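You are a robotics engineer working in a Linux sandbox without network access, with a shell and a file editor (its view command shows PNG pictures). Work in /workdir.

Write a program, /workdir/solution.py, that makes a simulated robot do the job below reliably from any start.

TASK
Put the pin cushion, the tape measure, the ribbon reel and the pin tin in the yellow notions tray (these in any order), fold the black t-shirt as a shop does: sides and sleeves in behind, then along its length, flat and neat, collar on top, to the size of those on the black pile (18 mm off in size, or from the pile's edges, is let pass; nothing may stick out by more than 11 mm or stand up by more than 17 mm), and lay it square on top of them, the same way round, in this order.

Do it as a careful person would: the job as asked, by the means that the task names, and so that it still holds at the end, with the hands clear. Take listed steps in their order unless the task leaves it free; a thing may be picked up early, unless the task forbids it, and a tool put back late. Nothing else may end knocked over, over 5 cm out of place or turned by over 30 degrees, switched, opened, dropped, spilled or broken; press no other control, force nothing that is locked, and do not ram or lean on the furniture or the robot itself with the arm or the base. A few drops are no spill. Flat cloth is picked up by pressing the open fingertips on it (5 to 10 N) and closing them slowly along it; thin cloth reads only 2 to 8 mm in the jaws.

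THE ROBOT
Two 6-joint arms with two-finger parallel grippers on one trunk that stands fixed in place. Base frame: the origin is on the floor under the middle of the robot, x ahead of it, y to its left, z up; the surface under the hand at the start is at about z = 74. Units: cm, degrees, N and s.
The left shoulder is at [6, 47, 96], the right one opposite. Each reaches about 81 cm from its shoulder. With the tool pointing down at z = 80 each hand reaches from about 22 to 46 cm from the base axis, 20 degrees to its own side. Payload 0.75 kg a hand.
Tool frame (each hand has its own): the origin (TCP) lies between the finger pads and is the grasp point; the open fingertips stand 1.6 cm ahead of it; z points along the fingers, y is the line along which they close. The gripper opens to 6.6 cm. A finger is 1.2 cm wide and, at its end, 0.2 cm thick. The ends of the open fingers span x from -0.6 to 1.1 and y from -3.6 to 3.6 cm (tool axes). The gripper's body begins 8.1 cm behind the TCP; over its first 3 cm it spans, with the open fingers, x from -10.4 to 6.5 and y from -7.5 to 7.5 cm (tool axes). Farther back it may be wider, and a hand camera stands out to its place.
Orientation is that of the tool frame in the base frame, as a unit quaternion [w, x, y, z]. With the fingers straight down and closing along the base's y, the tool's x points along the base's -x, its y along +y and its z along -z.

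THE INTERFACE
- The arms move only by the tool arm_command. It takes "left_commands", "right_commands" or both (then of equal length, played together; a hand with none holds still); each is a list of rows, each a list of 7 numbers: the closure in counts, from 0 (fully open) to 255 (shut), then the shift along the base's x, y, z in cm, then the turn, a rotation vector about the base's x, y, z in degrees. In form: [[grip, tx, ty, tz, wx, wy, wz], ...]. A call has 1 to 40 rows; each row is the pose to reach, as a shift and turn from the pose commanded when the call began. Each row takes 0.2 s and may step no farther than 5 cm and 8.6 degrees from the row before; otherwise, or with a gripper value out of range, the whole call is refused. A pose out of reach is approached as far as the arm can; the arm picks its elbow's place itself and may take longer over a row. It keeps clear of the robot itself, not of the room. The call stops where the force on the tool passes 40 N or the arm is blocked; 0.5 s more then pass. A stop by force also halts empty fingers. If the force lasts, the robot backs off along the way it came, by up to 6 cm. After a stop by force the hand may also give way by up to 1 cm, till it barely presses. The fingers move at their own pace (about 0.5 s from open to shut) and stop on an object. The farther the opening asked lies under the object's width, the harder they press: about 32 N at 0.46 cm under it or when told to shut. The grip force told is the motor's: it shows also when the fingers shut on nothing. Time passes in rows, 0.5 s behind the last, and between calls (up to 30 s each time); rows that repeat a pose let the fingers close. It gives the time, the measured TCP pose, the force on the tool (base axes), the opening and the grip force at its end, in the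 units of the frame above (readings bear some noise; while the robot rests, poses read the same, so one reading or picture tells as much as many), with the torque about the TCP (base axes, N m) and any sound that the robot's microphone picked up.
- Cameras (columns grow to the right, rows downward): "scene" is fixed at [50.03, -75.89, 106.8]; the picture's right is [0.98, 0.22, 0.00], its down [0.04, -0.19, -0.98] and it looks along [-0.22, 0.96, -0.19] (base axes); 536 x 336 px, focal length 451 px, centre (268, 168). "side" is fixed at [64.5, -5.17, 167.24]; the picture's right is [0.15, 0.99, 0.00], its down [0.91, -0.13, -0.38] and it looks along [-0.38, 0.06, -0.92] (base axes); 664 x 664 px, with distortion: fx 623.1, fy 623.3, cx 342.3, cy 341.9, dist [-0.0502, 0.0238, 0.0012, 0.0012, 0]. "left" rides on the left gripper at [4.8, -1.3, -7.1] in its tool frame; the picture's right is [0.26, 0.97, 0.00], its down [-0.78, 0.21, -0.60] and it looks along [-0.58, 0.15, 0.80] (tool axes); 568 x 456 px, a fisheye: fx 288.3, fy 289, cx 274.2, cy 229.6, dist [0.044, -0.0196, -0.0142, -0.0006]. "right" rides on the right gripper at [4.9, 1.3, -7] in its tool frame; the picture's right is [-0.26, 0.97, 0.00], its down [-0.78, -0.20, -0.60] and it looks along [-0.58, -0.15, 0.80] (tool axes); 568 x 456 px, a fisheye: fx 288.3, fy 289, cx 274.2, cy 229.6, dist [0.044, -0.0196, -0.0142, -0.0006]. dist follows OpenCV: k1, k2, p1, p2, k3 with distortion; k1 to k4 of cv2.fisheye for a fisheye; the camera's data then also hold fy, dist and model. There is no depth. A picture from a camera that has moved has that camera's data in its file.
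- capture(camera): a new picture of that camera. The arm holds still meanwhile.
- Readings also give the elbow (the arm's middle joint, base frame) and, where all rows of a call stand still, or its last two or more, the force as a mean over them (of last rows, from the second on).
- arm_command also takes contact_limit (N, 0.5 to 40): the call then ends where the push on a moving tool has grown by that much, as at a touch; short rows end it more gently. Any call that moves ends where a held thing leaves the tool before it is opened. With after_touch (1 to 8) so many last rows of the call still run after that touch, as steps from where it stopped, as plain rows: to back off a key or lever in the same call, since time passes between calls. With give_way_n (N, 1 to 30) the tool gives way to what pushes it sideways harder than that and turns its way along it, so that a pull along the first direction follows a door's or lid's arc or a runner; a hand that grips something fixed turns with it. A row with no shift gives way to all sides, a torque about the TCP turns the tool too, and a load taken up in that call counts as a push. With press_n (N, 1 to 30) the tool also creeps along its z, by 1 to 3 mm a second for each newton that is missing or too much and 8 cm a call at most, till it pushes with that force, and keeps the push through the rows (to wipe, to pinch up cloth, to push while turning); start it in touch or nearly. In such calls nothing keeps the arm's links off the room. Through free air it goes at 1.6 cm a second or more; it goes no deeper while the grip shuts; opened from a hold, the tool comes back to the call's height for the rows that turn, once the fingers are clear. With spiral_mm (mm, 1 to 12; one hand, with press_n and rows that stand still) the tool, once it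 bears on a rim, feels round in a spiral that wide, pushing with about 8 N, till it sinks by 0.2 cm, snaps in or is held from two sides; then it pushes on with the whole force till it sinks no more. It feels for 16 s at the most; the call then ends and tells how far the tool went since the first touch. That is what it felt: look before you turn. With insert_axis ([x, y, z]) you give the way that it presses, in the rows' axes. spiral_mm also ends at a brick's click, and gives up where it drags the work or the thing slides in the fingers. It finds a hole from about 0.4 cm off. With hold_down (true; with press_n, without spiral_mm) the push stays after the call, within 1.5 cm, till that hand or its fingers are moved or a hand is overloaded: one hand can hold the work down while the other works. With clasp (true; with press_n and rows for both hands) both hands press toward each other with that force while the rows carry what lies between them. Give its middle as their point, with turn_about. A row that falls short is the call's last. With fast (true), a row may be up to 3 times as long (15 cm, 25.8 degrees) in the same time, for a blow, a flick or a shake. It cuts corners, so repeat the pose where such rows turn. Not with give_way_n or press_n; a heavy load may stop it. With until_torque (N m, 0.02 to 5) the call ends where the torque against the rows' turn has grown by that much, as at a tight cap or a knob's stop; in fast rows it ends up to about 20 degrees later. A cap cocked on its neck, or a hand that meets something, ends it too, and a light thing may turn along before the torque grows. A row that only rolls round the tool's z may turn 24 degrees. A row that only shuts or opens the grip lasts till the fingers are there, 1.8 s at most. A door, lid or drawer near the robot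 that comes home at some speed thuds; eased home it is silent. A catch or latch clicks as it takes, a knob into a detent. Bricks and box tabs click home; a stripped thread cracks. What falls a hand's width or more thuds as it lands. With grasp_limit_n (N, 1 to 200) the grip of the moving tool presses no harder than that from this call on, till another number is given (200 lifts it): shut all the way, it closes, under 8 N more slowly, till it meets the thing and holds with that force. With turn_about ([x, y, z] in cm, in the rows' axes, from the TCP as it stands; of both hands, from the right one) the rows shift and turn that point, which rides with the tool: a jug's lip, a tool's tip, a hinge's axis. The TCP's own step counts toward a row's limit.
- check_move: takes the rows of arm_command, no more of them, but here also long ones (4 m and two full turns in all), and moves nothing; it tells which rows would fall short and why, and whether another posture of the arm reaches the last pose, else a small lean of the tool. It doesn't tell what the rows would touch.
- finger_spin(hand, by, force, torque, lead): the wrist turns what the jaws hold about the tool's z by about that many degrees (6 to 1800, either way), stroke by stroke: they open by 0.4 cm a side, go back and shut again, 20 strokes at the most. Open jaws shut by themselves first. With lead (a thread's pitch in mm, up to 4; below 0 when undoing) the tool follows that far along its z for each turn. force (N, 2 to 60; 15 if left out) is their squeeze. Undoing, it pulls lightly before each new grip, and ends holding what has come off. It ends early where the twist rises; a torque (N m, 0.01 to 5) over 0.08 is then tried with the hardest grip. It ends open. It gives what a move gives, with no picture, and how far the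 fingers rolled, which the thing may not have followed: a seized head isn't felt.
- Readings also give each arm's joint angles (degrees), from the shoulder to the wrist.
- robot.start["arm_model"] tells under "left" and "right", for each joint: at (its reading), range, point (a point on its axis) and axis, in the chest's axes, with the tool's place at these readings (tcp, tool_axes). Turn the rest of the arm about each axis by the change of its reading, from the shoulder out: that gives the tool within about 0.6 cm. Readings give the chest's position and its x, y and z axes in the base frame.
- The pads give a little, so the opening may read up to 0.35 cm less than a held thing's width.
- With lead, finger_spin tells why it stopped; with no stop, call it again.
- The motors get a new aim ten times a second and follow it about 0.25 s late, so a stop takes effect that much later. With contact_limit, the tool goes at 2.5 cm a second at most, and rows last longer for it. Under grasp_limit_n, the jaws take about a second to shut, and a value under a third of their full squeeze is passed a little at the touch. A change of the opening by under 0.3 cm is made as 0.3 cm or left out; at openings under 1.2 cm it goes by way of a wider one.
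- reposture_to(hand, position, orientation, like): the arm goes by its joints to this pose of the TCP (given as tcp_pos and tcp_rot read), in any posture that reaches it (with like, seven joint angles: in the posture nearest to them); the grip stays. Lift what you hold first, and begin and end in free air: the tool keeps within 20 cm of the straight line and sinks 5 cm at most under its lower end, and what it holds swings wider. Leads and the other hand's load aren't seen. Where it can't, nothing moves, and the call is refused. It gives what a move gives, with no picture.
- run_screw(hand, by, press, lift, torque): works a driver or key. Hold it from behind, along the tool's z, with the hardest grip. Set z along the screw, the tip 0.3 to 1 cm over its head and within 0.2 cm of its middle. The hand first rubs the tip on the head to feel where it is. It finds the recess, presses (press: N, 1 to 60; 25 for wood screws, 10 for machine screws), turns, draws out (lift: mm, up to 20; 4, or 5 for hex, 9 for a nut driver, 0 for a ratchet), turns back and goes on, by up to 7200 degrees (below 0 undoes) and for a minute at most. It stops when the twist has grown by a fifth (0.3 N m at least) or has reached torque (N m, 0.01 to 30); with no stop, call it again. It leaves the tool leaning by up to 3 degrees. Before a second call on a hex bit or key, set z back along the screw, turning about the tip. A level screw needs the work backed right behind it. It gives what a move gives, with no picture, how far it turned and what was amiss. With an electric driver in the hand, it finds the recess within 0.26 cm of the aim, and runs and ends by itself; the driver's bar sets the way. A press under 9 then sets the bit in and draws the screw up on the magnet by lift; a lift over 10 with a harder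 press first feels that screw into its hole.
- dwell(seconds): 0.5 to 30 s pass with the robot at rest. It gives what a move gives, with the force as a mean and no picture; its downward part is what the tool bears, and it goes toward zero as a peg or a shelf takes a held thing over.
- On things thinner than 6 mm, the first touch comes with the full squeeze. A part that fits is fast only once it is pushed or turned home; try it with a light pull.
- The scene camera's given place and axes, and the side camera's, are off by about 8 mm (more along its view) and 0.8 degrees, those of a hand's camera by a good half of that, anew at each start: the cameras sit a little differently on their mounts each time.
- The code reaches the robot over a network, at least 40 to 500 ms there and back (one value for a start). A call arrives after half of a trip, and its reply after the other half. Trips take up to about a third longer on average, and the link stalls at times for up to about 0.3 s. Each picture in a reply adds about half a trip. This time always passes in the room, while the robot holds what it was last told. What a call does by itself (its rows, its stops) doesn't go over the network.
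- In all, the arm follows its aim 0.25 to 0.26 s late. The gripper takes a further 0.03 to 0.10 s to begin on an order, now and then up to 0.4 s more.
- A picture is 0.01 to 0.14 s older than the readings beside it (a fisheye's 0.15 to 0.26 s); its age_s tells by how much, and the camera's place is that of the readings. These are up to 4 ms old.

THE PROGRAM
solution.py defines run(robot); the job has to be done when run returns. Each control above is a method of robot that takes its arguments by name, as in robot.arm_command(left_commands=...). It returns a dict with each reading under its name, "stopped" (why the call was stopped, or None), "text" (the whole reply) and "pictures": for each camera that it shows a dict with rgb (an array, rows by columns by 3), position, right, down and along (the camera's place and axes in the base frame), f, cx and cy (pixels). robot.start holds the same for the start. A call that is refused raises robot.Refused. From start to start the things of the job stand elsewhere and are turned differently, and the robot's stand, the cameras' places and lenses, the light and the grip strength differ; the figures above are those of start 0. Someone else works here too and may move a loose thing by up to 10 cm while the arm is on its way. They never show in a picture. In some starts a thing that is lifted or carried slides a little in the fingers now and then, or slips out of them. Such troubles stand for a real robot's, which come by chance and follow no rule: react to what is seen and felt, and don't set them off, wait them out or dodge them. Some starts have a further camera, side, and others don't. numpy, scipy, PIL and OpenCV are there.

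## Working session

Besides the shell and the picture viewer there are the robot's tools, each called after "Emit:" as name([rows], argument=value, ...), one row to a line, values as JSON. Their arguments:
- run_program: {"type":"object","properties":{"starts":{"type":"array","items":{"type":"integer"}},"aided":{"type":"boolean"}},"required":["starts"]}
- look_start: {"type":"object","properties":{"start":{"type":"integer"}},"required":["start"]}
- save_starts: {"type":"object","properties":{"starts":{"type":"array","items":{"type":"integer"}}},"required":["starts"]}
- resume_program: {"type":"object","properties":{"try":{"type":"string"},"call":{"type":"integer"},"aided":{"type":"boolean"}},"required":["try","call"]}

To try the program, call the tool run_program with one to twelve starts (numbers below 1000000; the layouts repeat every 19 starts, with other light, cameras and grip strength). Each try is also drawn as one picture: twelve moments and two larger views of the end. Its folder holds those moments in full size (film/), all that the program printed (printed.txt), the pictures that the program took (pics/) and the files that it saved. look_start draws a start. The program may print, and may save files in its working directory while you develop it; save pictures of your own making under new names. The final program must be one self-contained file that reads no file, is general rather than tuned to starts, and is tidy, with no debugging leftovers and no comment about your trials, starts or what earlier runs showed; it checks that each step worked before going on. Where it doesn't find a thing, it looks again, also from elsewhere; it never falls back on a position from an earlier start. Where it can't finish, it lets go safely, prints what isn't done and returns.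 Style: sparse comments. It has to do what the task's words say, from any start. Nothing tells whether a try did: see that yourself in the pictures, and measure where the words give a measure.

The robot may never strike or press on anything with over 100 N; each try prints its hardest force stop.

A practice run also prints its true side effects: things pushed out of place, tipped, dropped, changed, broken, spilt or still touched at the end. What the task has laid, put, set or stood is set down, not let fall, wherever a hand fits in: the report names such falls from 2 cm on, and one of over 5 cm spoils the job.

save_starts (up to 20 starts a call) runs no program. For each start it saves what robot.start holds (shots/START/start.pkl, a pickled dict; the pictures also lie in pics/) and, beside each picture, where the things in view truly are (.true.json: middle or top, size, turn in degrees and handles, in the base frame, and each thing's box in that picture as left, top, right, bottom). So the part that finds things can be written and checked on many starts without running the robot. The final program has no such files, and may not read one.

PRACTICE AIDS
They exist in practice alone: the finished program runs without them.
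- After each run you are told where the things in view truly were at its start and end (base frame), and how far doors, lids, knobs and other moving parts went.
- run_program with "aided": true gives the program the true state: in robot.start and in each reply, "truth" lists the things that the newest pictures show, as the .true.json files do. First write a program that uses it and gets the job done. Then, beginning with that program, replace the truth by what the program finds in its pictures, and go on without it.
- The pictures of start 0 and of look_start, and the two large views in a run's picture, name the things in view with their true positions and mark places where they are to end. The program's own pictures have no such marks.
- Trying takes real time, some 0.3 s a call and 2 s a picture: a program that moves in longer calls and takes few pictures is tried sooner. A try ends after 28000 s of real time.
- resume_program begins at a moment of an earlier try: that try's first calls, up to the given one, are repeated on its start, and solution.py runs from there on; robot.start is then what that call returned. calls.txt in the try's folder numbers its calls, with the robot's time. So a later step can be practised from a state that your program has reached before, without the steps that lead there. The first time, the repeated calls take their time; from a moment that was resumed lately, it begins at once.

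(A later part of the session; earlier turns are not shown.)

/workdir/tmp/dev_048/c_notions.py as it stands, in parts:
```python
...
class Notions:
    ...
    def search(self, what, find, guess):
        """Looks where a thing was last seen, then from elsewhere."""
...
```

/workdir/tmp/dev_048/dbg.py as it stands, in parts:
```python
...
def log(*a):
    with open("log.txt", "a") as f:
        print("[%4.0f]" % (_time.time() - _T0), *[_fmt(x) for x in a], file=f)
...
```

```bash
cd /workdir; grep -v " pic left\| pic right" runs/048_start2031/log.txt | grep -B4 -A4 "NOTOK" | cut -c1-300 | head -90
```

```text
[2422] BUNDLE [67.16, 0.05] 1.6 26.98 20.62 10.46
[2424] #256 pic side {'own_corners': [[55.6, 2.2, 74.6], [56.2, -4.0, 74.5], [64.6, 0.9, 75.4], [64.7, -2.8, 76.1]], 'neck': [53.1, -1.4, 74.2], 'lies_open': 0.27, 'top_z': 78.6}
[2428] #257 t=540.1 l 14 to [57.9, 8.6, 75.2] tilt 35 err [0.4, 0.1, 1.5] F [-18, 14, 21] w 6.53   
[2428] #257 t=540.1 r 14 to [58.3, -8.5, 75.2] tilt 35 err [0.3, 0.1, 1.1] F [-13, -10, 14] w 6.57   
[2433] #258 t=541.1 l 7 to [58.3, 6.7, 74.0] tilt 35 err [0.0, 1.7, 2.5] F [3, -2, 3] w 5.44 {'grasp_limit_n': 200} stopped in row 2 (left hand): the force on the tool passed its limit at 40 N (the readings are from after the stop); the commanded pose is now the measured one NOTOK
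[2433] #258 t=541.1 r 7 to [58.6, -6.6, 74.0] tilt 35 err [0.1, -1.9, 1.7] F [6, 3, 1] w 4.2 {'grasp_limit_n': 200} stopped in row 2 (left hand): the force on the tool passed its limit at 40 N (the readings are from after the stop); the commanded pose is now the measured one NOTOK
[2433] TEXT ['stops so far: 1, the hardest at 40 N', 'stopped in row 2 (left hand): the force on the tool passed its limit at 40 N (the readings are from after the stop); the commanded pose is now the measured one']
[2451] #259 t=543.0 l 3 to [58.3, 8.4, 76.5] tilt 37 err [-0.1, 0.3, -0.1] F [-2, 0, 1] w 0.32   
[2451] #259 t=543.0 r 3 to [58.7, -8.4, 75.7] tilt 36 err [-0.1, 0.0, -0.1] F [2, 1, 0] w 0.4   
[2451] TAKE -12 [[-8.6, 8.59], [-8.64, -8.26]] [0.32, 0.4]
--
[2766] #267 t=575.4 r 40 to [41.0, -12.8, 85.5] tilt 0 err [-10.5, 3.8, -0.2] F [0, 1, -2] w 4.98   
[2845] #268 t=581.4 r 26 to [41.0, -12.8, 85.5] tilt 0 err [0.7, -1.3, -0.2] F [0, 0, -1] w 4.98   
[2858] #269 t=585.2 r 15 to [34.0, -32.0, 104.0] tilt 0 err [0.7, -1.2, -0.0] F [2, 1, 1] w 6.4   
[2915] #270 t=590.8 l 24 to [40.5, -1.9, 85.6] tilt 4 err [0.7, 1.0, -0.3] F [0, -1, -2] w 4.94   
[3051] #271 t=597.9 l 36 to [38.2, 0.5, 85.9] tilt 23 err [5.7, 1.0, 0.1] F [0, 0, 0] w 4.94  stopped in row 29 (right hand): the held thing left the tool; the commanded pose is now the measured one NOTOK
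[3051] #271 t=597.9 r 36 to [38.9, -15.4, 85.9] tilt 23 err [6.1, -0.7, 0.2] F [0, 0, -1] w 5.0  stopped in row 29 (right hand): the held thing left the tool; the commanded pose is now the measured one NOTOK
[3051] TEXT ['stops so far: 1, the hardest at 40 N', 'stopped in row 29 (right hand): the held thing left the tool; the commanded pose is now the measured one']
[3056] #272 t=601.6 l 15 to [34.0, 32.0, 104.0] tilt 0 err [-0.2, 0.0, -0.1] F [2, -1, 1] w 6.59   
[3059] #273 t=604.4 r 10 to [33.8, -12.0, 111.0] tilt 3 err [0.0, -0.1, -0.4] F [-4, -4, -3] w 6.38   
[3061] ONPILE [-0.2, -1.59] 2.75 [22.07, 22.43] 1.22 0
--
[3576] #297 t=668.6 r 12 to [53.3, -56.9, 111.0] tilt 4 err [-0.1, 0.2, -0.0] F [-5, 1, -3] w 6.59   
[3579] PILE [56.64, -58.25, -12.99] [22.52, 20.59] [58.78, -47.6, 74.64, 263.2, 6.6] [[55.5, -58.9, -12.0], [55.5, -59.0, -12.0], [55.5, -58.3, -12.0]]
[3579] PUSH [0.0, 4.6, -14.0, 4.0] expect [60.41, -59.53, 3.48]
[3602] #299 t=672.1 r 11 to [40.5, -59.3, 74.4] tilt 11 err [-0.1, 0.2, 0.1] F [1, 0, 2] w 6.59   
[3612] #300 t=673.6 r 12 to [48.3, -64.9, 74.5] tilt 17 err [-7.5, 5.7, -0.1] F [-3, 3, 9] w 6.57  stopped in row 4 (right hand): the force on the tool passed its limit at 53 N (the readings are from after the stop); the commanded pose is now the measured one NOTOK
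[3612] TEXT ['stops so far: 2, the hardest at 53 N', 'stopped in row 4 (right hand): the force on the tool passed its limit at 53 N (the readings are from after the stop); the commanded pose is now the measured one']
[3626] #301 t=675.4 r 5 to [38.4, -58.6, 91.0] tilt 10 err [-0.0, 0.1, -0.3] F [0, 0, -2] w 6.59   
[3641] #302 t=677.7 r 8 to [50.2, -55.6, 111.0] tilt 3 err [0.1, -0.2, 0.2] F [1, 1, 1] w 6.59   
[3645] PILE [56.53, -58.31, -12.49] [22.53, 20.58] [40.8, -59.21, 74.41, -12.99, 6.6] [[55.5, -58.9, -12.0], [55.5, -59.0, -12.0], [55.5, -58.3, -12.0]]
[3645] PUSH [0.0, 4.6, -14.0, 4.0] expect [60.32, -59.56, 3.98]
[3668] #304 t=681.2 r 11 to [40.4, -59.5, 74.4] tilt 11 err [-0.1, 0.1, -0.1] F [0, 2, 4] w 6.59   
[3681] #305 t=682.6 r 12 to [48.2, -65.0, 74.5] tilt 16 err [-7.5, 5.5, -0.1] F [-2, 2, 9] w 6.57  stopped in row 4 (right hand): the force on the tool passed its limit at 58 N (the readings are from after the stop); the commanded pose is now the measured one NOTOK
[3681] TEXT ['stops so far: 3, the hardest at 58 N', 'stopped in row 4 (right hand): the force on the tool passed its limit at 58 N (the readings are from after the stop); the commanded pose is now the measured one']
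[3695] #306 t=684.4 r 5 to [38.3, -59.0, 91.0] tilt 9 err [-0.1, 0.0, -0.3] F [0, -1, -1] w 6.59   
[3715] #307 t=686.8 r 8 to [50.1, -55.6, 111.0] tilt 3 err [0.1, -0.1, 0.2] F [1, 0, 0] w 6.59   
[3718] PILE [56.52, -58.3, -12.68] [22.54, 20.57] [40.71, -59.54, 74.36, -12.49, 6.6] [[55.5, -58.9, -12.0], [55.5, -59.0, -12.0], [55.5, -58.3, -12.0]]
[3718] PUSH [0.0, 4.6, -14.0, 4.0] expect [60.3, -59.56, 3.8]
[3741] #309 t=690.2 r 11 to [40.4, -59.4, 74.4] tilt 11 err [-0.1, 0.2, 0.0] F [1, 1, 2] w 6.59   
[3752] #310 t=691.6 r 12 to [48.2, -65.0, 74.5] tilt 16 err [-7.5, 5.6, -0.1] F [-2, 3, 9] w 6.57  stopped in row 4 (right hand): the force on the tool passed its limit at 56 N (the readings are from after the stop); the commanded pose is now the measured one NOTOK
[3752] TEXT ['stops so far: 4, the hardest at 58 N', 'stopped in row 4 (right hand): the force on the tool passed its limit at 56 N (the readings are from after the stop); the commanded pose is now the measured one']
[3766] #311 t=693.4 r 5 to [38.2, -58.9, 91.0] tilt 9 err [-0.2, 0.1, -0.2] F [0, 0, -2] w 6.59   
[3785] #312 t=695.8 r 8 to [50.1, -55.6, 111.0] tilt 3 err [0.1, -0.2, 0.3] F [0, 0, 1] w 6.59   
[3789] PILE [56.52, -58.32, -12.68] [22.56, 20.56] [40.69, -59.41, 74.38, -12.68, 6.6] [[55.5, -58.9, -12.0], [55.5, -59.0, -12.0], [55.5, -58.3, -12.0]]
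[3789] PUSH [0.0, 4.6, -14.0, 4.0] expect [60.3, -59.58, 3.8]
[3812] #314 t=699.3 r 11 to [40.4, -59.4, 74.4] tilt 11 err [0.0, -0.0, -0.1] F [-2, 0, 6] w 6.59   
[3822] #315 t=700.7 r 12 to [48.2, -65.0, 74.5] tilt 16 err [-7.4, 5.4, -0.1] F [-3, 2, 11] w 6.55  stopped in row 4 (right hand): the force on the tool passed its limit at 56 N (the readings are from after the stop); the commanded pose is now the measured one NOTOK
[3822] TEXT ['stops so far: 5, the hardest at 58 N', 'stopped in row 4 (right hand): the force on the tool passed its limit at 56 N (the readings are from after the stop); the commanded pose is now the measured one']
[3836] #316 t=702.5 r 5 to [38.3, -59.1, 91.0] tilt 10 err [-0.1, 0.1, -0.2] F [1, 0, -2] w 6.59   
[3858] #317 t=704.9 r 8 to [50.1, -55.6, 111.0] tilt 3 err [0.1, -0.2, 0.2] F [0, -1, 1] w 6.59   
[3862] PILE [56.52, -58.33, -12.63] [22.57, 20.55] [40.72, -59.63, 74.4, -12.68, 6.6] [[55.5, -58.9, -12.0], [55.5, -59.0, -12.0], [55.5, -58.3, -12.0]]
[3862] PUSH [0.0, 4.6, -14.0, 4.0] expect [60.3, -59.59, 3.85]
[3882] #319 t=708.3 r 11 to [40.4, -59.4, 74.4] tilt 11 err [0.0, -0.1, 0.0] F [1, 0, 1] w 6.59   
[3889] #320 t=709.8 r 12 to [48.2, -65.0, 74.5] tilt 16 err [-7.4, 5.3, -0.1] F [-3, 3, 9] w 6.57  stopped in row 4 (right hand): the force on the tool passed its limit at 52 N (the readings are from after the stop); the commanded pose is now the measured one NOTOK
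[3889] TEXT ['stops so far: 6, the hardest at 58 N', 'stopped in row 4 (right hand): the force on the tool passed its limit at 52 N (the readings are from after the stop); the commanded pose is now the measured one']
[3898] #321 t=711.6 r 5 to [38.3, -59.2, 91.0] tilt 10 err [-0.1, 0.1, -0.2] F [0, 0, -1] w 6.59   
[3908] #322 t=714.1 r 8 to [50.1, -55.6, 111.0] tilt 3 err [0.1, -0.3, 0.3] F [0, -1, 2] w 6.59   
[3911] PILE [56.49, -58.28, -12.84] [22.58, 20.54] [40.73, -59.73, 74.37, -12.63, 6.6] [[55.5, -58.9, -12.0], [55.5, -59.0, -12.0], [55.5, -58.3, -12.0]]
[3911] PUSH [0.0, 4.6, -14.0, 4.0] expect [60.26, -59.55, 3.65]
[3925] #324 t=717.5 r 11 to [40.4, -59.3, 74.4] tilt 11 err [-0.0, -0.1, -0.1] F [-2, -1, 8] w 6.59   
[3930] #325 t=718.9 r 12 to [48.1, -64.9, 74.5] tilt 16 err [-7.5, 5.3, -0.1] F [-2, 2, 11] w 6.57  stopped in row 4 (right hand): the force on the tool passed its limit at 58 N (the readings are from after the stop); the commanded pose is now the measured one NOTOK
[3930] TEXT ['stops so far: 7, the hardest at 58 N', 'stopped in row 4 (right hand): the force on the tool passed its limit at 58 N (the readings are from after the stop); the commanded pose is now the measured one']
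[3938] #326 t=720.7 r 5 to [38.2, -59.1, 91.0] tilt 10 err [-0.2, 0.1, -0.3] F [-1, 0, -2] w 6.59   
[3949] #327 t=723.1 r 8 to [50.0, -55.6, 111.0] tilt 3 err [0.2, -0.2, 0.3] F [0, 0, 2] w 6.59   
[3952] PILE [56.53, -58.31, -12.65] [22.59, 20.53] [40.62, -59.64, 74.37, -12.84, 6.6] [[55.5, -58.9, -12.0], [55.5, -59.0, -12.0], [55.5, -58.3, -12.0]]
[3952] PUSH [0.0, 4.6, -14.0, 4.0] expect [60.31, -59.56, 3.84]
[3966] #329 t=726.6 r 11 to [40.4, -59.4, 74.4] tilt 11 err [0.0, -0.0, -0.1] F [-1, -1, 6] w 6.59   
[3972] #330 t=728.0 r 12 to [48.1, -65.0, 74.5] tilt 16 err [-7.5, 5.4, -0.1] F [-3, 2, 11] w 6.57  stopped in row 4 (right hand): the force on the tool passed its limit at 51 N (the readings are from after the stop); the commanded pose is now the measured one NOTOK
[3972] TEXT ['stops so far: 8, the hardest at 58 N', 'stopped in row 4 (right hand): the force on the tool passed its limit at 51 N (the readings are from after the stop); the commanded pose is now the measured one']
[3981] #331 t=729.8 r 5 to [38.3, -59.1, 91.0] tilt 10 err [-0.0, 0.1, -0.2] F [1, -1, -2] w 6.59   
[3991] #332 t=732.2 r 8 to [50.1, -55.6, 111.0] tilt 3 err [0.0, -0.2, 0.4] F [0, -1, 1] w 6.59   
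[3994] PILE [56.46, -58.28, -12.65] [22.6, 20.52] [40.69, -59.64, 74.37, -12.65, 6.6] [[55.5, -58.9, -12.0], [55.5, -59.0, -12.0], [55.5, -58.3, -12.0]]
[3994] PUSH [0.0, 4.6, -14.0, 4.0] expect [60.25, -59.54, 3.85]
[4008] #334 t=735.6 r 11 to [40.3, -59.4, 74.4] tilt 11 err [-0.1, -0.0, -0.1] F [-3, 0, 7] w 6.59   
[4014] #335 t=737.0 r 12 to [48.1, -65.0, 74.5] tilt 16 err [-7.5, 5.3, -0.1] F [-4, 3, 12] w 6.55  stopped in row 3 (right hand): the force on the tool passed its limit at 56 N (the readings are from after the stop); the commanded pose is now the measured one NOTOK
[4014] TEXT ['stops so far: 9, the hardest at 58 N', 'stopped in row 3 (right hand): the force on the tool passed its limit at 56 N (the readings are from after the stop); the commanded pose is now the measured one']
[4023] #336 t=739.0 r 5 to [38.1, -59.1, 91.0] tilt 10 err [-0.3, 0.1, 0.0] F [0, 0, -3] w 6.59   
[4035] #337 t=741.4 r 8 to [50.0, -55.6, 111.0] tilt 3 err [0.2, -0.1, 0.1] F [0, 1, 0] w 6.59   
[4039] PILE [56.5, -58.33, -12.67] [22.61, 20.51] [40.56, -59.62, 74.37, -12.65, 6.6] [[55.5, -58.9, -12.0], [55.5, -59.0, -12.0], [55.5, -58.3, -12.0]]
[4039] PUSH [0.0, 4.6, -14.0, 4.0] expect [60.28, -59.59, 3.82]
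[4060] #339 t=744.9 r 11 to [40.4, -59.4, 74.4] tilt 11 err [0.1, -0.2, -0.1] F [-6, 2, 18] w 6.59   
[4067] #340 t=746.2 r 12 to [48.1, -65.0, 74.5] tilt 16 err [-7.4, 5.3, -0.1] F [-3, 4, 8] w 6.57  stopped in row 3 (right hand): the force on the tool passed its limit at 52 N (the readings are from after the stop); the commanded pose is now the measured one NOTOK
[4067] TEXT ['stops so far: 10, the hardest at 58 N', 'stopped in row 3 (right hand): the force on the tool passed its limit at 52 N (the readings are from after the stop); the commanded pose is now the measured one']
[4076] #341 t=748.0 r 5 to [38.3, -59.2, 91.0] tilt 10 err [-0.0, 0.1, -0.3] F [0, 0, -1] w 6.59   
[4087] #342 t=750.5 r 8 to [50.0, -55.6, 111.0] tilt 3 err [-0.0, -0.2, 0.2] F [-2, 0, -1] w 6.59   
[4090] PILE [56.56, -58.33, -12.73] [22.62, 20.5] [40.73, -59.73, 74.41, -12.67, 6.6] [[55.5, -58.9, -12.0], [55.5, -59.0, -12.0], [55.5, -58.3, -12.0]]
[4090] PUSH [0.0, 4.6, -14.0, 4.0] expect [60.34, -59.59, 3.77]
[4106] #344 t=753.9 r 11 to [40.4, -59.4, 74.4] tilt 11 err [-0.2, 0.0, -0.1] F [-1, -1, 6] w 6.59   
[4113] #345 t=755.3 r 12 to [48.2, -65.0, 74.5] tilt 16 err [-7.6, 5.4, -0.1] F [-4, 3, 12] w 6.57  stopped in row 4 (right hand): the force on the tool passed its limit at 56 N (the readings are from after the stop); the commanded pose is now the measured one NOTOK
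```

```bash
cd /workdir; cat > tmp/sh.py <<'E'
import glob,re,sys,numpy as np
for d in sorted(glob.glob('runs/%s*'%sys.argv[1])):
    L=open(d+'/log.txt').read().split('\n'); R={}; T={}
    for l in L:
        m=re.search(r'#(\d+) t=(\S+) ([lr]) (\d+) to (\[.*?\]) tilt (\d+) err (\[.*?\]) F (\[.*?\]) w (\S+) (.*)',l)
        if m: R[int(m[1]),m[3]]=(eval(m[5]),int(m[6]),eval(m[7]),eval(m[8]),float(m[9]),m[10])
        m=re.search(r'#(\d+) pic \w+ (\{.*\})',l)
        if m: T[int(m[1])]=eval(m[2])
    for (n,h),a in R.items():
        if h=='l' and (n,'r') in R and 1.8<a[4]<2.2 and a[0][2]<75.3 and (n+1,'l') in R:
            b=R[n,'r']; e=R[n+1,'l']; t0=T[max(k for k in T if k<n)]; t1=T.get(min([k for k in T if k>n]+[9999]))
            if t1: print(d[14:],n,'z',a[0][2],'x %.0f->%.0f'%(a[0][0],e[0][0]),'err',a[2][2],b[2][2],'F',a[3][2],b[3][2],'moved neck %.1f'%(t1['neck'][0]-t0['neck'][0]),'hem',np.round(np.array(t1['own_corners'])[:2,0]-np.array(t0['own_corners'])[:2,0],1),e[5][:30])
E
python tmp/sh.py 048; python tmp/sh.py 04[0-7]
```

```text
2014 161 z 74.3 x 39->32 err 0.4 0.3 F 4 7 moved neck -6.1 hem [-6.2 -6.3]   
2014 166 z 74.3 x 38->32 err 0.4 0.3 F 6 6 moved neck -5.7 hem [-1.3  0.2]   
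2014 185 z 74.7 x 47->64 err 0.3 0.2 F 4 3 moved neck 16.0 hem [13.2 12.6]   
2014 225 z 74.9 x 41->62 err 0.2 0.3 F 4 4 moved neck 21.3 hem [20.9 21.8]   
2016 195 z 74.3 x 39->32 err 0.2 0.1 F 7 1 moved neck -4.7 hem [-2.5  0.1]   
2016 200 z 74.3 x 33->32 err 0.2 0.1 F 8 0 moved neck -0.7 hem [-0.2  0.2]   
2016 205 z 74.3 x 32->32 err 0.1 0.1 F 9 0 moved neck -0.1 hem [0.1 0. ]   
2016 224 z 74.7 x 52->64 err 0.1 0.1 F 6 1 moved neck 9.0 hem [4.5 8.4]   
2016 264 z 74.9 x 36->62 err -0.0 0.1 F 8 2 moved neck 23.2 hem [23.8 22.6]   
2017 140 z 74.3 x 39->32 err 0.3 0.2 F 2 2 moved neck -5.7 hem [-2.9 -0.1]   
2017 159 z 74.7 x 53->64 err 0.3 0.4 F 4 1 moved neck 9.8 hem [8.3 6.1]   
2017 199 z 74.9 x 37->62 err 0.3 0.4 F 9 2 moved neck 22.1 hem [22.9 21.6]   
2019 124 z 74.3 x 39->33 err 0.2 0.3 F 2 3 moved neck -4.7 hem [1.1 0.4]   
2019 143 z 74.7 x 49->64 err 0.2 0.3 F 2 3 moved neck 13.1 hem [7.1 8. ]   
2019 183 z 74.9 x 38->62 err 0.2 0.4 F 2 4 moved neck 22.7 hem [22.7 22.9]   
2021 128 z 74.3 x 40->34 err 0.3 0.3 F 2 2 moved neck -6.3 hem [1.8 1.1]   
2021 147 z 74.7 x 48->64 err 0.3 0.3 F 3 2 moved neck 11.8 hem [2.1 2.1]   
2021 189 z 74.9 x 40->62 err 0.3 0.3 F 3 1 moved neck 23.1 hem [22.8 24.5]   
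2023 120 z 74.3 x 38->32 err 0.6 0.5 F 5 3 moved neck -5.8 hem [-0.8  0.6]   
2023 139 z 74.7 x 52->64 err 0.7 0.5 F 3 3 moved neck 10.1 hem [6.6 7.8]   
2023 271 z 74.3 x 37->32 err 0.6 0.4 F 4 3 moved neck -4.8 hem [ 0.2 -0.2]   
2023 292 z 74.7 x 52->64 err 0.6 0.5 F 3 3 moved neck 10.7 hem [8.1 8.1]   
2023 332 z 74.9 x 39->62 err 0.5 0.6 F 7 3 moved neck 22.6 hem [22.7 22.7]   
2025 106 z 74.3 x 60->50 err 0.2 0.1 F 1 1 moved neck -0.1 hem [-8.5 -8.8]   
2025 164 z 74.3 x 39->33 err 0.2 -0.0 F 1 2 moved neck -1.0 hem [0.3 0.5]   
2025 169 z 74.3 x 38->33 err 0.3 0.1 F 1 2 moved neck -0.4 hem [0.2 0.2]   
2025 174 z 74.3 x 38->33 err 0.2 0.1 F 1 1 moved neck -0.9 hem [0.8 0.1]   
2025 193 z 74.7 x 52->64 err 0.5 0.1 F 0 1 moved neck 0.9 hem [-0.2  0. ]   
2030 279 z 74.3 x 56->50 err 0.6 0.5 F 6 2 moved neck -2.1 hem [-45.4 -40.5]   
2031 110 z 74.3 x 60->50 err 1.1 0.7 F 7 4 moved neck -1.1 hem [-11.1 -10.3]   
2031 150 z 74.3 x 39->34 err 0.7 0.4 F 9 4 moved neck -4.0 hem [2.  0.4]   
2031 169 z 74.7 x 48->64 err 0.7 0.4 F 5 3 moved neck 14.1 hem [6.1 5.2]   
2031 209 z 74.9 x 40->62 err 0.6 0.5 F 9 5 moved neck 22.0 hem [21.9 22.2]   
2032 152 z 74.3 x 38->32 err 0.4 0.1 F 8 2 moved neck -6.0 hem [-2.8 -0.1]   
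2032 171 z 74.7 x 52->64 err 0.4 0.1 F 3 2 moved neck 10.0 hem [7.4 8.5]   
2032 211 z 74.9 x 40->62 err 0.3 0.1 F 6 4 moved neck 21.8 hem [21.6 22.4]   
8 278 z 74.2 x 51->52 err 1.0 2.1 F 5 3 moved neck 5.4 hem [7.8 1.6]   
4 196 z 74.9 x 44->62 err 0.3 0.5 F 2 5 moved neck 20.2 hem [17.6 22.1]   
```

```bash
cd /workdir; B="17 82 -45 50" H=260 C=4 python tmp/h.py 048_start2030:all 048_start2028:all; grep -v " pic left\| pic right" runs/048_start2030/log.txt | cut -c1-200 | sed -n '/STEP/,$p' | grep -v "112.0\]" | head -150
```

```text
[ 193] STEP
[ 200] #84 pic side {'own_corners': [[50.5, -19.6, 74.2], [56.3, -25.5, 74.4], [55.3, -31.1, 74.1], [53.7, -13.2, 74.1]], 'neck': [67.3, -26.8, 74.9], 'lies_open': 0.18, 'top_z': 82.8}
[ 200] hem? []
[ 200] diagonal? {'left': [51.7, -12.1], 'right': [57.1, -34.9]} 13.13 3.36
[ 202] #85 t=121.5 l 6 to [34.0, 32.0, 104.0] tilt 0 err [0.2, -0.1, 0.1] F [2, -1, 2] w 6.59   
[ 205] #86 t=123.6 r 7 to [54.1, -23.3, 103.0] tilt 4 err [0.0, 0.1, 0.3] F [-5, -2, -1] w 6.59   
[ 220] #88 t=127.9 r 14 to [60.9, -33.9, 73.8] tilt 0 err [-0.2, 0.2, 0.3] F [-1, 0, 3] w 5.7   
[ 240] #89 t=129.8 r 6 to [60.9, -33.9, 74.1] tilt 0 err [-0.3, 0.2, 0.1] F [-2, -1, -1] w 0.19 {'grasp_limit_n': 200}  
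[ 240] STEP
[ 334] #90 t=138.5 r 40 to [41.0, -48.8, 91.0] tilt 14 err [1.2, 9.8, 7.0] F [-2, 1, 0] w 0.19   
[ 334] #90 t=138.5 l 40 to [44.0, 5.0, 104.0] tilt 13 err [-0.7, 5.4, -0.3] F [-3, 3, -2] w 6.59   
[ 350] #91 t=140.2 r 5 to [41.0, -48.8, 91.0] tilt 14 err [-0.0, 0.4, 0.0] F [0, 0, 1] w 0.19   
[ 350] #91 t=140.2 l 5 to [44.0, 5.0, 104.0] tilt 13 err [0.3, -0.1, -0.2] F [-4, 4, -3] w 6.59   
[ 354] LOWEST left [42.7, -6.7]
[ 358] #93 pic side {'own_corners': [[48.1, -11.3, 74.2], [46.2, -23.5, 75.0], [37.5, -49.7, 86.5], [41.9, -8.3, 74.1]], 'neck': [48.5, -28.8, 74.3], 'lies_open': 0.3, 'top_z': 92.5}
[ 397] #94 t=144.8 l 17 to [42.7, -8.2, 74.3] tilt 32 err [0.3, -0.3, 0.5] F [-3, 2, 4] w 5.59   
[ 414] #95 t=146.7 l 6 to [42.7, -8.2, 74.6] tilt 32 err [0.2, -0.5, 0.2] F [3, -3, 0] w 0.41 {'grasp_limit_n': 200}  
[ 414] SPAN 44.87
[ 500] #96 t=155.0 l 38 to [41.0, 48.8, 91.0] tilt 14 err [-0.2, -0.0, -0.4] F [0, 0, 1] w 0.41   
[ 500] #96 t=155.0 r 38 to [44.0, -5.0, 104.0] tilt 13 err [-0.2, 0.1, 0.3] F [-3, -6, -1] w 6.56   
[ 504] LOWEST right [53.2, 9.2]
[ 508] #98 pic side {'own_corners': [[43.0, 32.6, 74.1], [57.1, 13.7, 74.2], [51.7, 10.5, 75.7], [41.4, 49.0, 89.6]], 'neck': [49.9, 38.4, 75.5], 'lies_open': 0.32, 'top_z': 92.5}
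[ 538] #99 t=158.7 r 12 to [52.9, 10.7, 74.4] tilt 49 err [-0.1, 0.2, 0.8] F [-3, -5, 3] w 5.54   
[ 560] #100 t=160.6 r 6 to [52.9, 10.7, 74.7] tilt 49 err [-0.0, 0.3, 0.9] F [1, -1, 1] w 0.49 {'grasp_limit_n': 200}  
[ 560] SPAN 44.39
[ 663] #101 t=168.9 r 38 to [41.0, -48.8, 91.0] tilt 14 err [-0.2, 0.0, 0.3] F [0, 1, 1] w 0.3   
[ 663] #101 t=168.9 l 38 to [44.0, 5.0, 104.0] tilt 13 err [0.1, -0.0, -0.2] F [-4, 4, -2] w 6.59   
[ 667] LOWEST left [45.4, -7.3]
[ 671] #103 pic side {'own_corners': [[38.1, -28.5, 74.2], [39.4, -52.0, 86.5], [40.5, -48.3, 91.6], [44.0, -9.4, 74.6]], 'neck': [51.0, -29.8, 77.0], 'lies_open': 0.33, 'top_z': 93.2}
[ 710] #104 t=174.0 l 16 to [45.1, -8.8, 74.4] tilt 39 err [0.4, -0.4, 0.6] F [-3, 3, 4] w 5.59   
[ 738] #105 t=176.1 l 6 to [45.1, -8.8, 74.7] tilt 39 err [0.3, -0.4, 0.3] F [1, -2, 1] w 0.49 {'grasp_limit_n': 200}  
[ 738] SPAN 45.0
[ 768] #106 t=177.9 l 5 to [45.1, -8.8, 92.0] tilt 39 err [0.2, -0.1, -0.5] F [3, -2, -2] w 0.46   
[ 768] #106 t=177.9 r 5 to [41.0, -48.8, 92.0] tilt 14 err [-0.1, 0.0, 0.5] F [0, 0, -2] w 0.3   
[ 877] #107 t=184.9 l 31 to [37.5, 22.5, 76.0] tilt 9 err [0.2, 0.1, -0.3] F [0, 0, 1] w 0.43   
[ 877] #107 t=184.9 r 31 to [37.5, -22.5, 76.0] tilt 9 err [-0.2, 0.1, -0.0] F [-1, 0, 0] w 0.3   
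[ 892] #108 t=186.6 l 4 to [37.5, 22.5, 83.0] tilt 9 err [0.2, 0.0, -0.1] F [0, 0, -2] w 4.05   
[ 892] #108 t=186.6 r 4 to [37.5, -22.5, 83.0] tilt 9 err [-0.0, 0.3, 0.3] F [0, 0, -2] w 4.0   
[ 892] STEP
[ 901] #112 pic side {'own_corners': [[61.7, -4.9, 74.3], [41.7, -26.3, 74.2], [36.4, -23.4, 75.2], [38.1, 21.6, 75.6]], 'neck': [46.5, 2.1, 74.6], 'lies_open': 0.48, 'top_z': 77.6}
[ 901] hem? []
[ 901] diagonal? {'left': [37.6, 24.2], 'right': [40.9, -27.4]} 23.59 -4.82
[ 909] #113 t=193.7 l 14 to [38.1, 22.7, 74.0] tilt 0 err [0.3, 0.0, 0.1] F [-1, 0, 14] w 5.7   
[ 909] #113 t=193.7 r 14 to [61.5, -4.9, 74.4] tilt 38 err [-0.0, 0.4, 0.6] F [-3, -2, 1] w 5.59   
[ 933] #114 t=196.2 l 6 to [38.1, 22.7, 74.3] tilt 0 err [0.3, 0.1, -0.2] F [1, -2, -1] w 0.38 {'grasp_limit_n': 200}  
[ 933] #114 t=196.2 r 6 to [61.5, -4.9, 74.7] tilt 38 err [0.1, 0.3, 0.4] F [2, 2, -1] w 0.19 {'grasp_limit_n': 200}  
[ 954] #115 t=197.8 l 5 to [38.1, 22.7, 92.0] tilt 0 err [0.2, 0.2, -0.2] F [2, -1, -2] w 0.38   
[ 954] #115 t=197.8 r 5 to [61.5, -4.9, 92.0] tilt 38 err [-0.0, 0.3, 0.1] F [1, 2, -1] w 0.19   
[1081] #116 t=204.2 l 28 to [37.5, 26.4, 76.0] tilt 9 err [0.2, 0.0, -0.2] F [1, -2, 1] w 0.35   
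[1081] #116 t=204.2 r 28 to [37.5, -10.4, 76.0] tilt 9 err [-0.2, 0.3, 0.3] F [0, 0, 0] w 0.19   
[1101] #117 t=205.9 l 4 to [37.5, 26.4, 83.0] tilt 9 err [0.2, 0.1, -0.1] F [0, -1, -1] w 3.97   
[1101] #117 t=205.9 r 4 to [37.5, -10.4, 83.0] tilt 9 err [-0.0, 0.3, 0.4] F [1, 0, -2] w 4.0   
[1101] STEP
[1122] #121 pic side {'own_corners': [[37.6, -9.4, 74.3], [65.1, -11.6, 74.2], [60.3, 19.9, 74.2], [34.4, 24.2, 76.3]], 'neck': [50.3, 27.4, 74.2], 'lies_open': 0.74, 'top_z': 78.4}
[1122] flat? [70.76, 6.97, -0.2] [1.82, 9.69, 13.94] 15.39
[1122] hem? []
[1122] diagonal? {'left': [34.3, 27.2], 'right': [35.5, -12.7]} 36.02 10.17
[1126] #122 t=211.4 r 6 to [34.0, -32.0, 104.0] tilt 0 err [-0.2, 0.2, 0.8] F [3, 1, 1] w 6.56   
[1128] #123 t=213.3 l 6 to [48.4, 7.5, 103.0] tilt 14 err [0.4, -0.2, -0.2] F [-1, 0, 0] w 6.59   
[1143] #125 t=216.9 l 13 to [68.0, 22.3, 74.4] tilt 39 err [0.6, 0.0, 0.7] F [-5, 2, 5] w 5.51   
[1169] #126 t=218.8 l 6 to [68.0, 22.3, 74.7] tilt 39 err [0.6, -0.2, 0.5] F [2, -2, 2] w 0.76 {'grasp_limit_n': 200}  
[1169] STEP
[1255] #127 t=227.5 l 40 to [41.0, 48.8, 91.0] tilt 14 err [0.0, -0.0, -0.6] F [0, -1, 0] w 0.73   
[1255] #127 t=227.5 r 40 to [44.0, -5.0, 104.0] tilt 13 err [-0.0, -0.0, 0.4] F [-4, -4, -2] w 6.56   
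[1258] LOWEST right [41.5, 7.7]
[1262] #129 pic side {'own_corners': [[43.1, 9.8, 75.4], [49.9, 21.5, 75.5], [35.4, 46.7, 87.1], [39.8, 25.7, 74.9]], 'neck': [41.7, 46.2, 77.7], 'lies_open': 0.3, 'top_z': 92.4}
[1287] #130 t=231.3 r 13 to [42.2, 9.0, 74.2] tilt 26 err [0.0, 0.2, 0.6] F [0, 0, 1] w 5.56   
[1305] #131 t=233.2 r 6 to [42.2, 9.0, 74.5] tilt 26 err [-0.0, 0.2, 0.3] F [1, 0, 0] w 0.24 {'grasp_limit_n': 200}  
[1305] SPAN 44.45
[1403] #132 t=241.5 r 38 to [41.0, -48.8, 91.0] tilt 14 err [-0.2, 0.1, 0.1] F [-1, -1, 0] w 0.22   
[1403] #132 t=241.5 l 38 to [44.0, 5.0, 104.0] tilt 13 err [0.2, -0.0, -0.1] F [0, 1, 0] w 6.59   
[1406] LOWEST left [43.3, -2.8]
[1410] #134 pic side {'own_corners': [[41.5, -48.8, 90.9], [48.3, -40.3, 74.2], [47.5, -11.3, 74.1], [42.9, -25.1, 74.5]], 'neck': [43.8, -5.0, 74.2], 'lies_open': 0.36, 'top_z': 91.7}
[1436] #135 t=245.4 l 13 to [43.9, -4.2, 74.1] tilt 17 err [0.1, -0.0, 0.4] F [-7, 8, 9] w 5.59   
[1453] #136 t=247.3 l 6 to [43.9, -4.2, 74.4] tilt 17 err [0.2, -0.1, 0.1] F [-1, 0, 0] w 0.19 {'grasp_limit_n': 200}  
[1453] SPAN 49.44
[1467] #137 t=248.9 l 5 to [43.9, -4.2, 92.0] tilt 19 err [0.1, -0.2, -0.3] F [0, -2, -2] w 0.19   
[1467] #137 t=248.9 r 5 to [41.0, -48.8, 92.0] tilt 14 err [-0.0, 0.2, 0.5] F [1, 1, -2] w 0.22   
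[1517] #138 t=256.1 l 32 to [37.5, 24.7, 76.0] tilt 9 err [0.5, 0.0, 0.0] F [0, 1, 1] w 0.16   
[1517] #138 t=256.1 r 32 to [37.5, -24.7, 76.0] tilt 9 err [-0.2, 0.0, 0.2] F [0, 0, 2] w 0.22   
[1528] #139 t=258.1 l 4 to [37.5, 24.7, 83.0] tilt 9 err [0.2, 0.1, -0.0] F [0, 1, -1] w 3.97   
[1528] #139 t=258.1 r 4 to [37.5, -24.7, 83.0] tilt 9 err [-0.1, 0.1, 0.3] F [0, 0, -2] w 4.02   
[1528] STEP
[1536] #143 pic side {'own_corners': [[39.5, -24.5, 75.2], [60.8, -13.8, 74.7], [56.1, 21.7, 74.9], [60.4, 4.5, 74.8]], 'neck': [40.7, 24.3, 74.2], 'lies_open': 0.58, 'top_z': 77.4}
[1536] flat? [61.06, 0.44, 0.35] [2.16, 13.34, 17.32] 0.0
[1537] hem? []
[1537] diagonal? {'left': [37.3, 26.0], 'right': [37.0, -25.9]} 26.03 -13.2
[1543] #144 t=265.2 l 14 to [38.1, 24.6, 74.0] tilt 0 err [0.3, 0.1, 0.1] F [-2, 3, 14] w 5.59   
[1543] #144 t=265.2 r 14 to [61.7, -12.5, 74.2] tilt 30 err [0.0, -0.1, 0.6] F [-3, -2, 1] w 5.59   
[1561] #145 t=267.1 l 6 to [38.1, 24.6, 74.3] tilt 0 err [0.2, -0.0, -0.2] F [1, -1, -2] w 0.43 {'grasp_limit_n': 200}  
[1561] #145 t=267.1 r 6 to [61.7, -12.5, 74.6] tilt 30 err [0.0, 0.1, 0.3] F [-2, -2, 0] w 0.22 {'grasp_limit_n': 200}  
[1583] #146 t=268.7 l 5 to [38.1, 24.6, 92.0] tilt 0 err [0.1, 0.2, -0.1] F [1, 0, -2] w 0.43   
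[1583] #146 t=268.7 r 5 to [61.7, -12.5, 92.0] tilt 30 err [-0.0, 0.1, 0.2] F [0, 1, -1] w 0.22   
[1668] #147 t=275.8 l 32 to [32.5, 22.3, 76.0] tilt 9 err [0.2, -0.1, -0.4] F [1, -1, 0] w 0.43   
[1668] #147 t=275.8 r 32 to [32.5, -22.3, 76.0] tilt 9 err [-0.2, 0.1, 0.2] F [1, 1, 1] w 0.19   
[1686] #148 t=277.3 l 3 to [32.5, 22.3, 83.0] tilt 9 err [0.3, -0.1, -0.2] F [1, 0, -3] w 4.02   
[1686] #148 t=277.3 r 3 to [32.5, -22.3, 83.0] tilt 9 err [-0.1, 0.2, 0.5] F [0, 0, -2] w 4.0   
[1686] STEP
[1708] #152 pic side {'own_corners': [[55.8, -17.2, 74.4], [32.2, -22.4, 71.3], [45.8, 9.0, 75.5], [60.0, 18.4, 74.8]], 'neck': [34.6, 24.1, 74.2], 'lies_open': 0.7, 'top_z': 76.2}
[1708] flat? [59.14, 6.36, 16.48] [1.44, 7.91, 8.56] 0.0
[1708] hem? []
[1708] diagonal? {'left': [40.3, 26.6], 'right': [34.3, -23.2]} 24.34 -16.41
[1717] #153 t=284.4 l 14 to [40.6, 25.0, 74.0] tilt 0 err [0.2, -0.2, 0.3] F [-3, 2, 13] w 5.54   
[1717] #153 t=284.4 r 14 to [58.1, -16.7, 74.0] tilt 14 err [-0.0, 0.0, 0.5] F [0, 0, 2] w 5.59   
[1735] #154 t=286.3 l 6 to [40.6, 25.0, 74.3] tilt 0 err [0.1, -0.1, -0.0] F [1, -2, 2] w 0.3 {'grasp_limit_n': 200}  
[1735] #154 t=286.3 r 6 to [58.1, -16.7, 74.3] tilt 14 err [-0.1, 0.1, 0.3] F [4, 3, 0] w 0.35 {'grasp_limit_n': 200}  
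[1758] #155 t=288.1 l 5 to [40.6, 25.0, 92.0] tilt 0 err [0.2, -0.2, -0.2] F [0, -1, -3] w 0.3   
[1758] #155 t=288.1 r 5 to [58.1, -16.7, 92.0] tilt 16 err [0.2, 0.3, 0.4] F [3, 2, -1] w 0.35   
[1824] #156 t=295.6 l 34 to [32.5, 22.9, 76.0] tilt 9 err [0.1, -0.4, -0.1] F [2, -3, 1] w 0.3   
[1824] #156 t=295.6 r 34 to [32.5, -22.9, 76.0] tilt 9 err [-0.2, 0.5, 0.6] F [1, 3, 0] w 0.35   
[1841] #157 t=297.1 l 3 to [32.5, 22.9, 83.0] tilt 9 err [0.1, -0.1, -0.2] F [1, 0, -2] w 4.02   
[1841] #157 t=297.1 r 3 to [32.5, -22.9, 83.0] tilt 9 err [-0.1, 0.2, 0.6] F [0, 0, -2] w 4.05   
[1841] STEP
[1862] #161 pic side {'own_corners': [[32.0, -22.3, 66.7], [54.9, -18.9, 74.2], [51.5, 17.1, 74.1], [44.8, 7.3, 75.1]], 'neck': [34.2, 24.2, 74.4], 'lies_open': 0.58, 'top_z': 77.3}
[1862] flat? [56.15, 3.51, 8.04] [1.43, 3.88, 4.34] 0.0
[1862] hem? []
[1864] #162 t=302.6 l 6 to [34.0, 32.0, 104.0] tilt 0 err [0.2, -0.1, 0.2] F [3, 0, 1] w 6.59   
[1867] #163 t=304.6 r 7 to [40.7, -0.1, 103.0] tilt 16 err [-0.0, 0.0, 0.6] F [-2, -3, -1] w 6.59   
[1875] #165 t=308.3 r 13 to [36.6, -20.6, 74.0] tilt 0 err [-0.2, -0.1, 0.4] F [0, 0, 1] w 5.59   
[1893] #166 t=310.1 r 6 to [36.6, -20.6, 74.3] tilt 0 err [-0.4, -0.2, 0.1] F [1, 1, -1] w 0.41 {'grasp_limit_n': 200}  
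[1893] STEP
[1981] #167 t=318.7 r 39 to [41.0, -48.8, 91.0] tilt 14 err [-0.2, 0.3, 0.2] F [-1, 0, 2] w 0.38   
[1981] #167 t=318.7 l 39 to [44.0, 5.0, 104.0] tilt 13 err [0.2, 0.1, -0.1] F [-4, 5, -3] w 6.59   
[1984] LOWEST left [42.4, -7.3]
[1989] #169 pic side {'own_corners': [[37.6, -49.9, 82.6], [41.4, -49.9, 74.6], [48.4, -17.0, 74.1], [36.3, -16.5, 75.3]], 'neck': [41.2, -9.8, 74.1], 'lies_open': 0.32, 'top_z': 92.4}
[2019] #170 t=323.1 l 16 to [42.5, -8.8, 74.2] tilt 29 err [0.4, -0.0, 0.4] F [-6, 8, 7] w 5.54   
[2034] #171 t=325.0 l 6 to [42.5, -8.8, 74.6] tilt 29 err [0.4, -0.2, 0.2] F [2, -2, 1] w 0.32 {'grasp_limit_n': 200}  
[2034] SPAN 44.84
[2095] #172 t=333.3 l 38 to [41.0, 48.8, 91.0] tilt 14 err [0.2, -0.1, -0.1] F [0, 0, 1] w 0.3   
[2095] #172 t=333.3 r 38 to [44.0, -5.0, 104.0] tilt 13 err [-0.0, 0.1, 0.5] F [-4, -4, -3] w 6.59   
[2099] LOWEST right [47.5, 7.1]
[2102] #174 pic side {'own_corners': [[46.2, 7.4, 75.5], [50.2, 14.1, 74.2], [39.7, 48.3, 74.1], [39.3, 29.0, 74.7]], 'neck': [39.6, 48.6, 87.1], 'lies_open': 0.32, 'top_z': 93.1}
[2128] #175 t=337.6 r 15 to [47.6, 8.6, 74.4] tilt 38 err [-0.1, 0.2, 0.6] F [-4, -4, 2] w 5.7   
[2142] #176 t=339.5 r 6 to [47.6, 8.6, 74.7] tilt 38 err [0.1, 0.2, 0.4] F [1, 1, 0] w 0.38 {'grasp_limit_n': 200}  
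[2142] SPAN 45.36
[2207] #177 t=347.8 r 38 to [41.0, -48.8, 91.0] tilt 14 err [-0.3, 0.2, 0.1] F [0, 0, 1] w 0.3   
[2207] #177 t=347.8 l 38 to [44.0, 5.0, 104.0] tilt 13 err [0.2, 0.0, -0.2] F [-2, 1, -1] w 6.59   
[2210] LOWEST left [53.5, -2.2]
[2213] #179 pic side {'own_corners': [[40.2, -48.1, 92.5], [42.6, -36.5, 74.1], [45.1, -4.7, 74.1], [39.0, -22.7, 74.8]], 'neck': [48.4, -5.4, 75.0], 'lies_open': 0.29, 'top_z': 92.6}
[2238] #180 t=351.6 l 13 to [52.6, -3.4, 74.3] tilt 36 err [0.3, -0.3, 0.8] F [-2, 2, 4] w 5.62   
[2255] #181 t=353.5 l 6 to [52.6, -3.4, 74.6] tilt 36 err [0.2, -0.5, 0.7] F [-4, 2, 2] w 0.27 {'grasp_limit_n': 200}  
[2255] SPAN 50.91
[2270] #182 t=355.2 l 5 to [52.6, -3.4, 92.0] tilt 36 err [0.2, -0.2, -0.3] F [0, -1, -3] w 0.27   
[2270] #182 t=355.2 r 5 to [41.0, -48.8, 92.0] tilt 14 err [0.0, 0.2, 0.5] F [1, 1, -2] w 0.3   
[2330] #183 t=362.3 l 32 to [37.5, 25.5, 76.0] tilt 9 err [0.4, -0.1, -0.3] F [0, -1, 2] w 0.27   
[2330] #183 t=362.3 r 32 to [37.5, -25.5, 76.0] tilt 9 err [-0.1, -0.0, 0.5] F [1, 0, 2] w 0.3   
[2344] #184 t=364.0 l 4 to [37.5, 25.5, 83.0] tilt 9 err [0.2, -0.0, -0.2] F [0, 0, -2] w 3.97   
[2344] #184 t=364.0 r 4 to [37.5, -25.5, 83.0] tilt 9 err [0.0, 0.0, 0.7] F [0, 1, -1] w 4.0   
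[2344] STEP
[2353] #188 pic side {'own_corners': [[34.4, -25.5, 74.6], [56.7, -7.2, 74.2], [45.5, 28.2, 75.2], [56.4, -2.7, 74.9]], 'neck': [47.2, 21.6, 74.2], 'lies_open': 0.51, 'top_z': 77.4}
```

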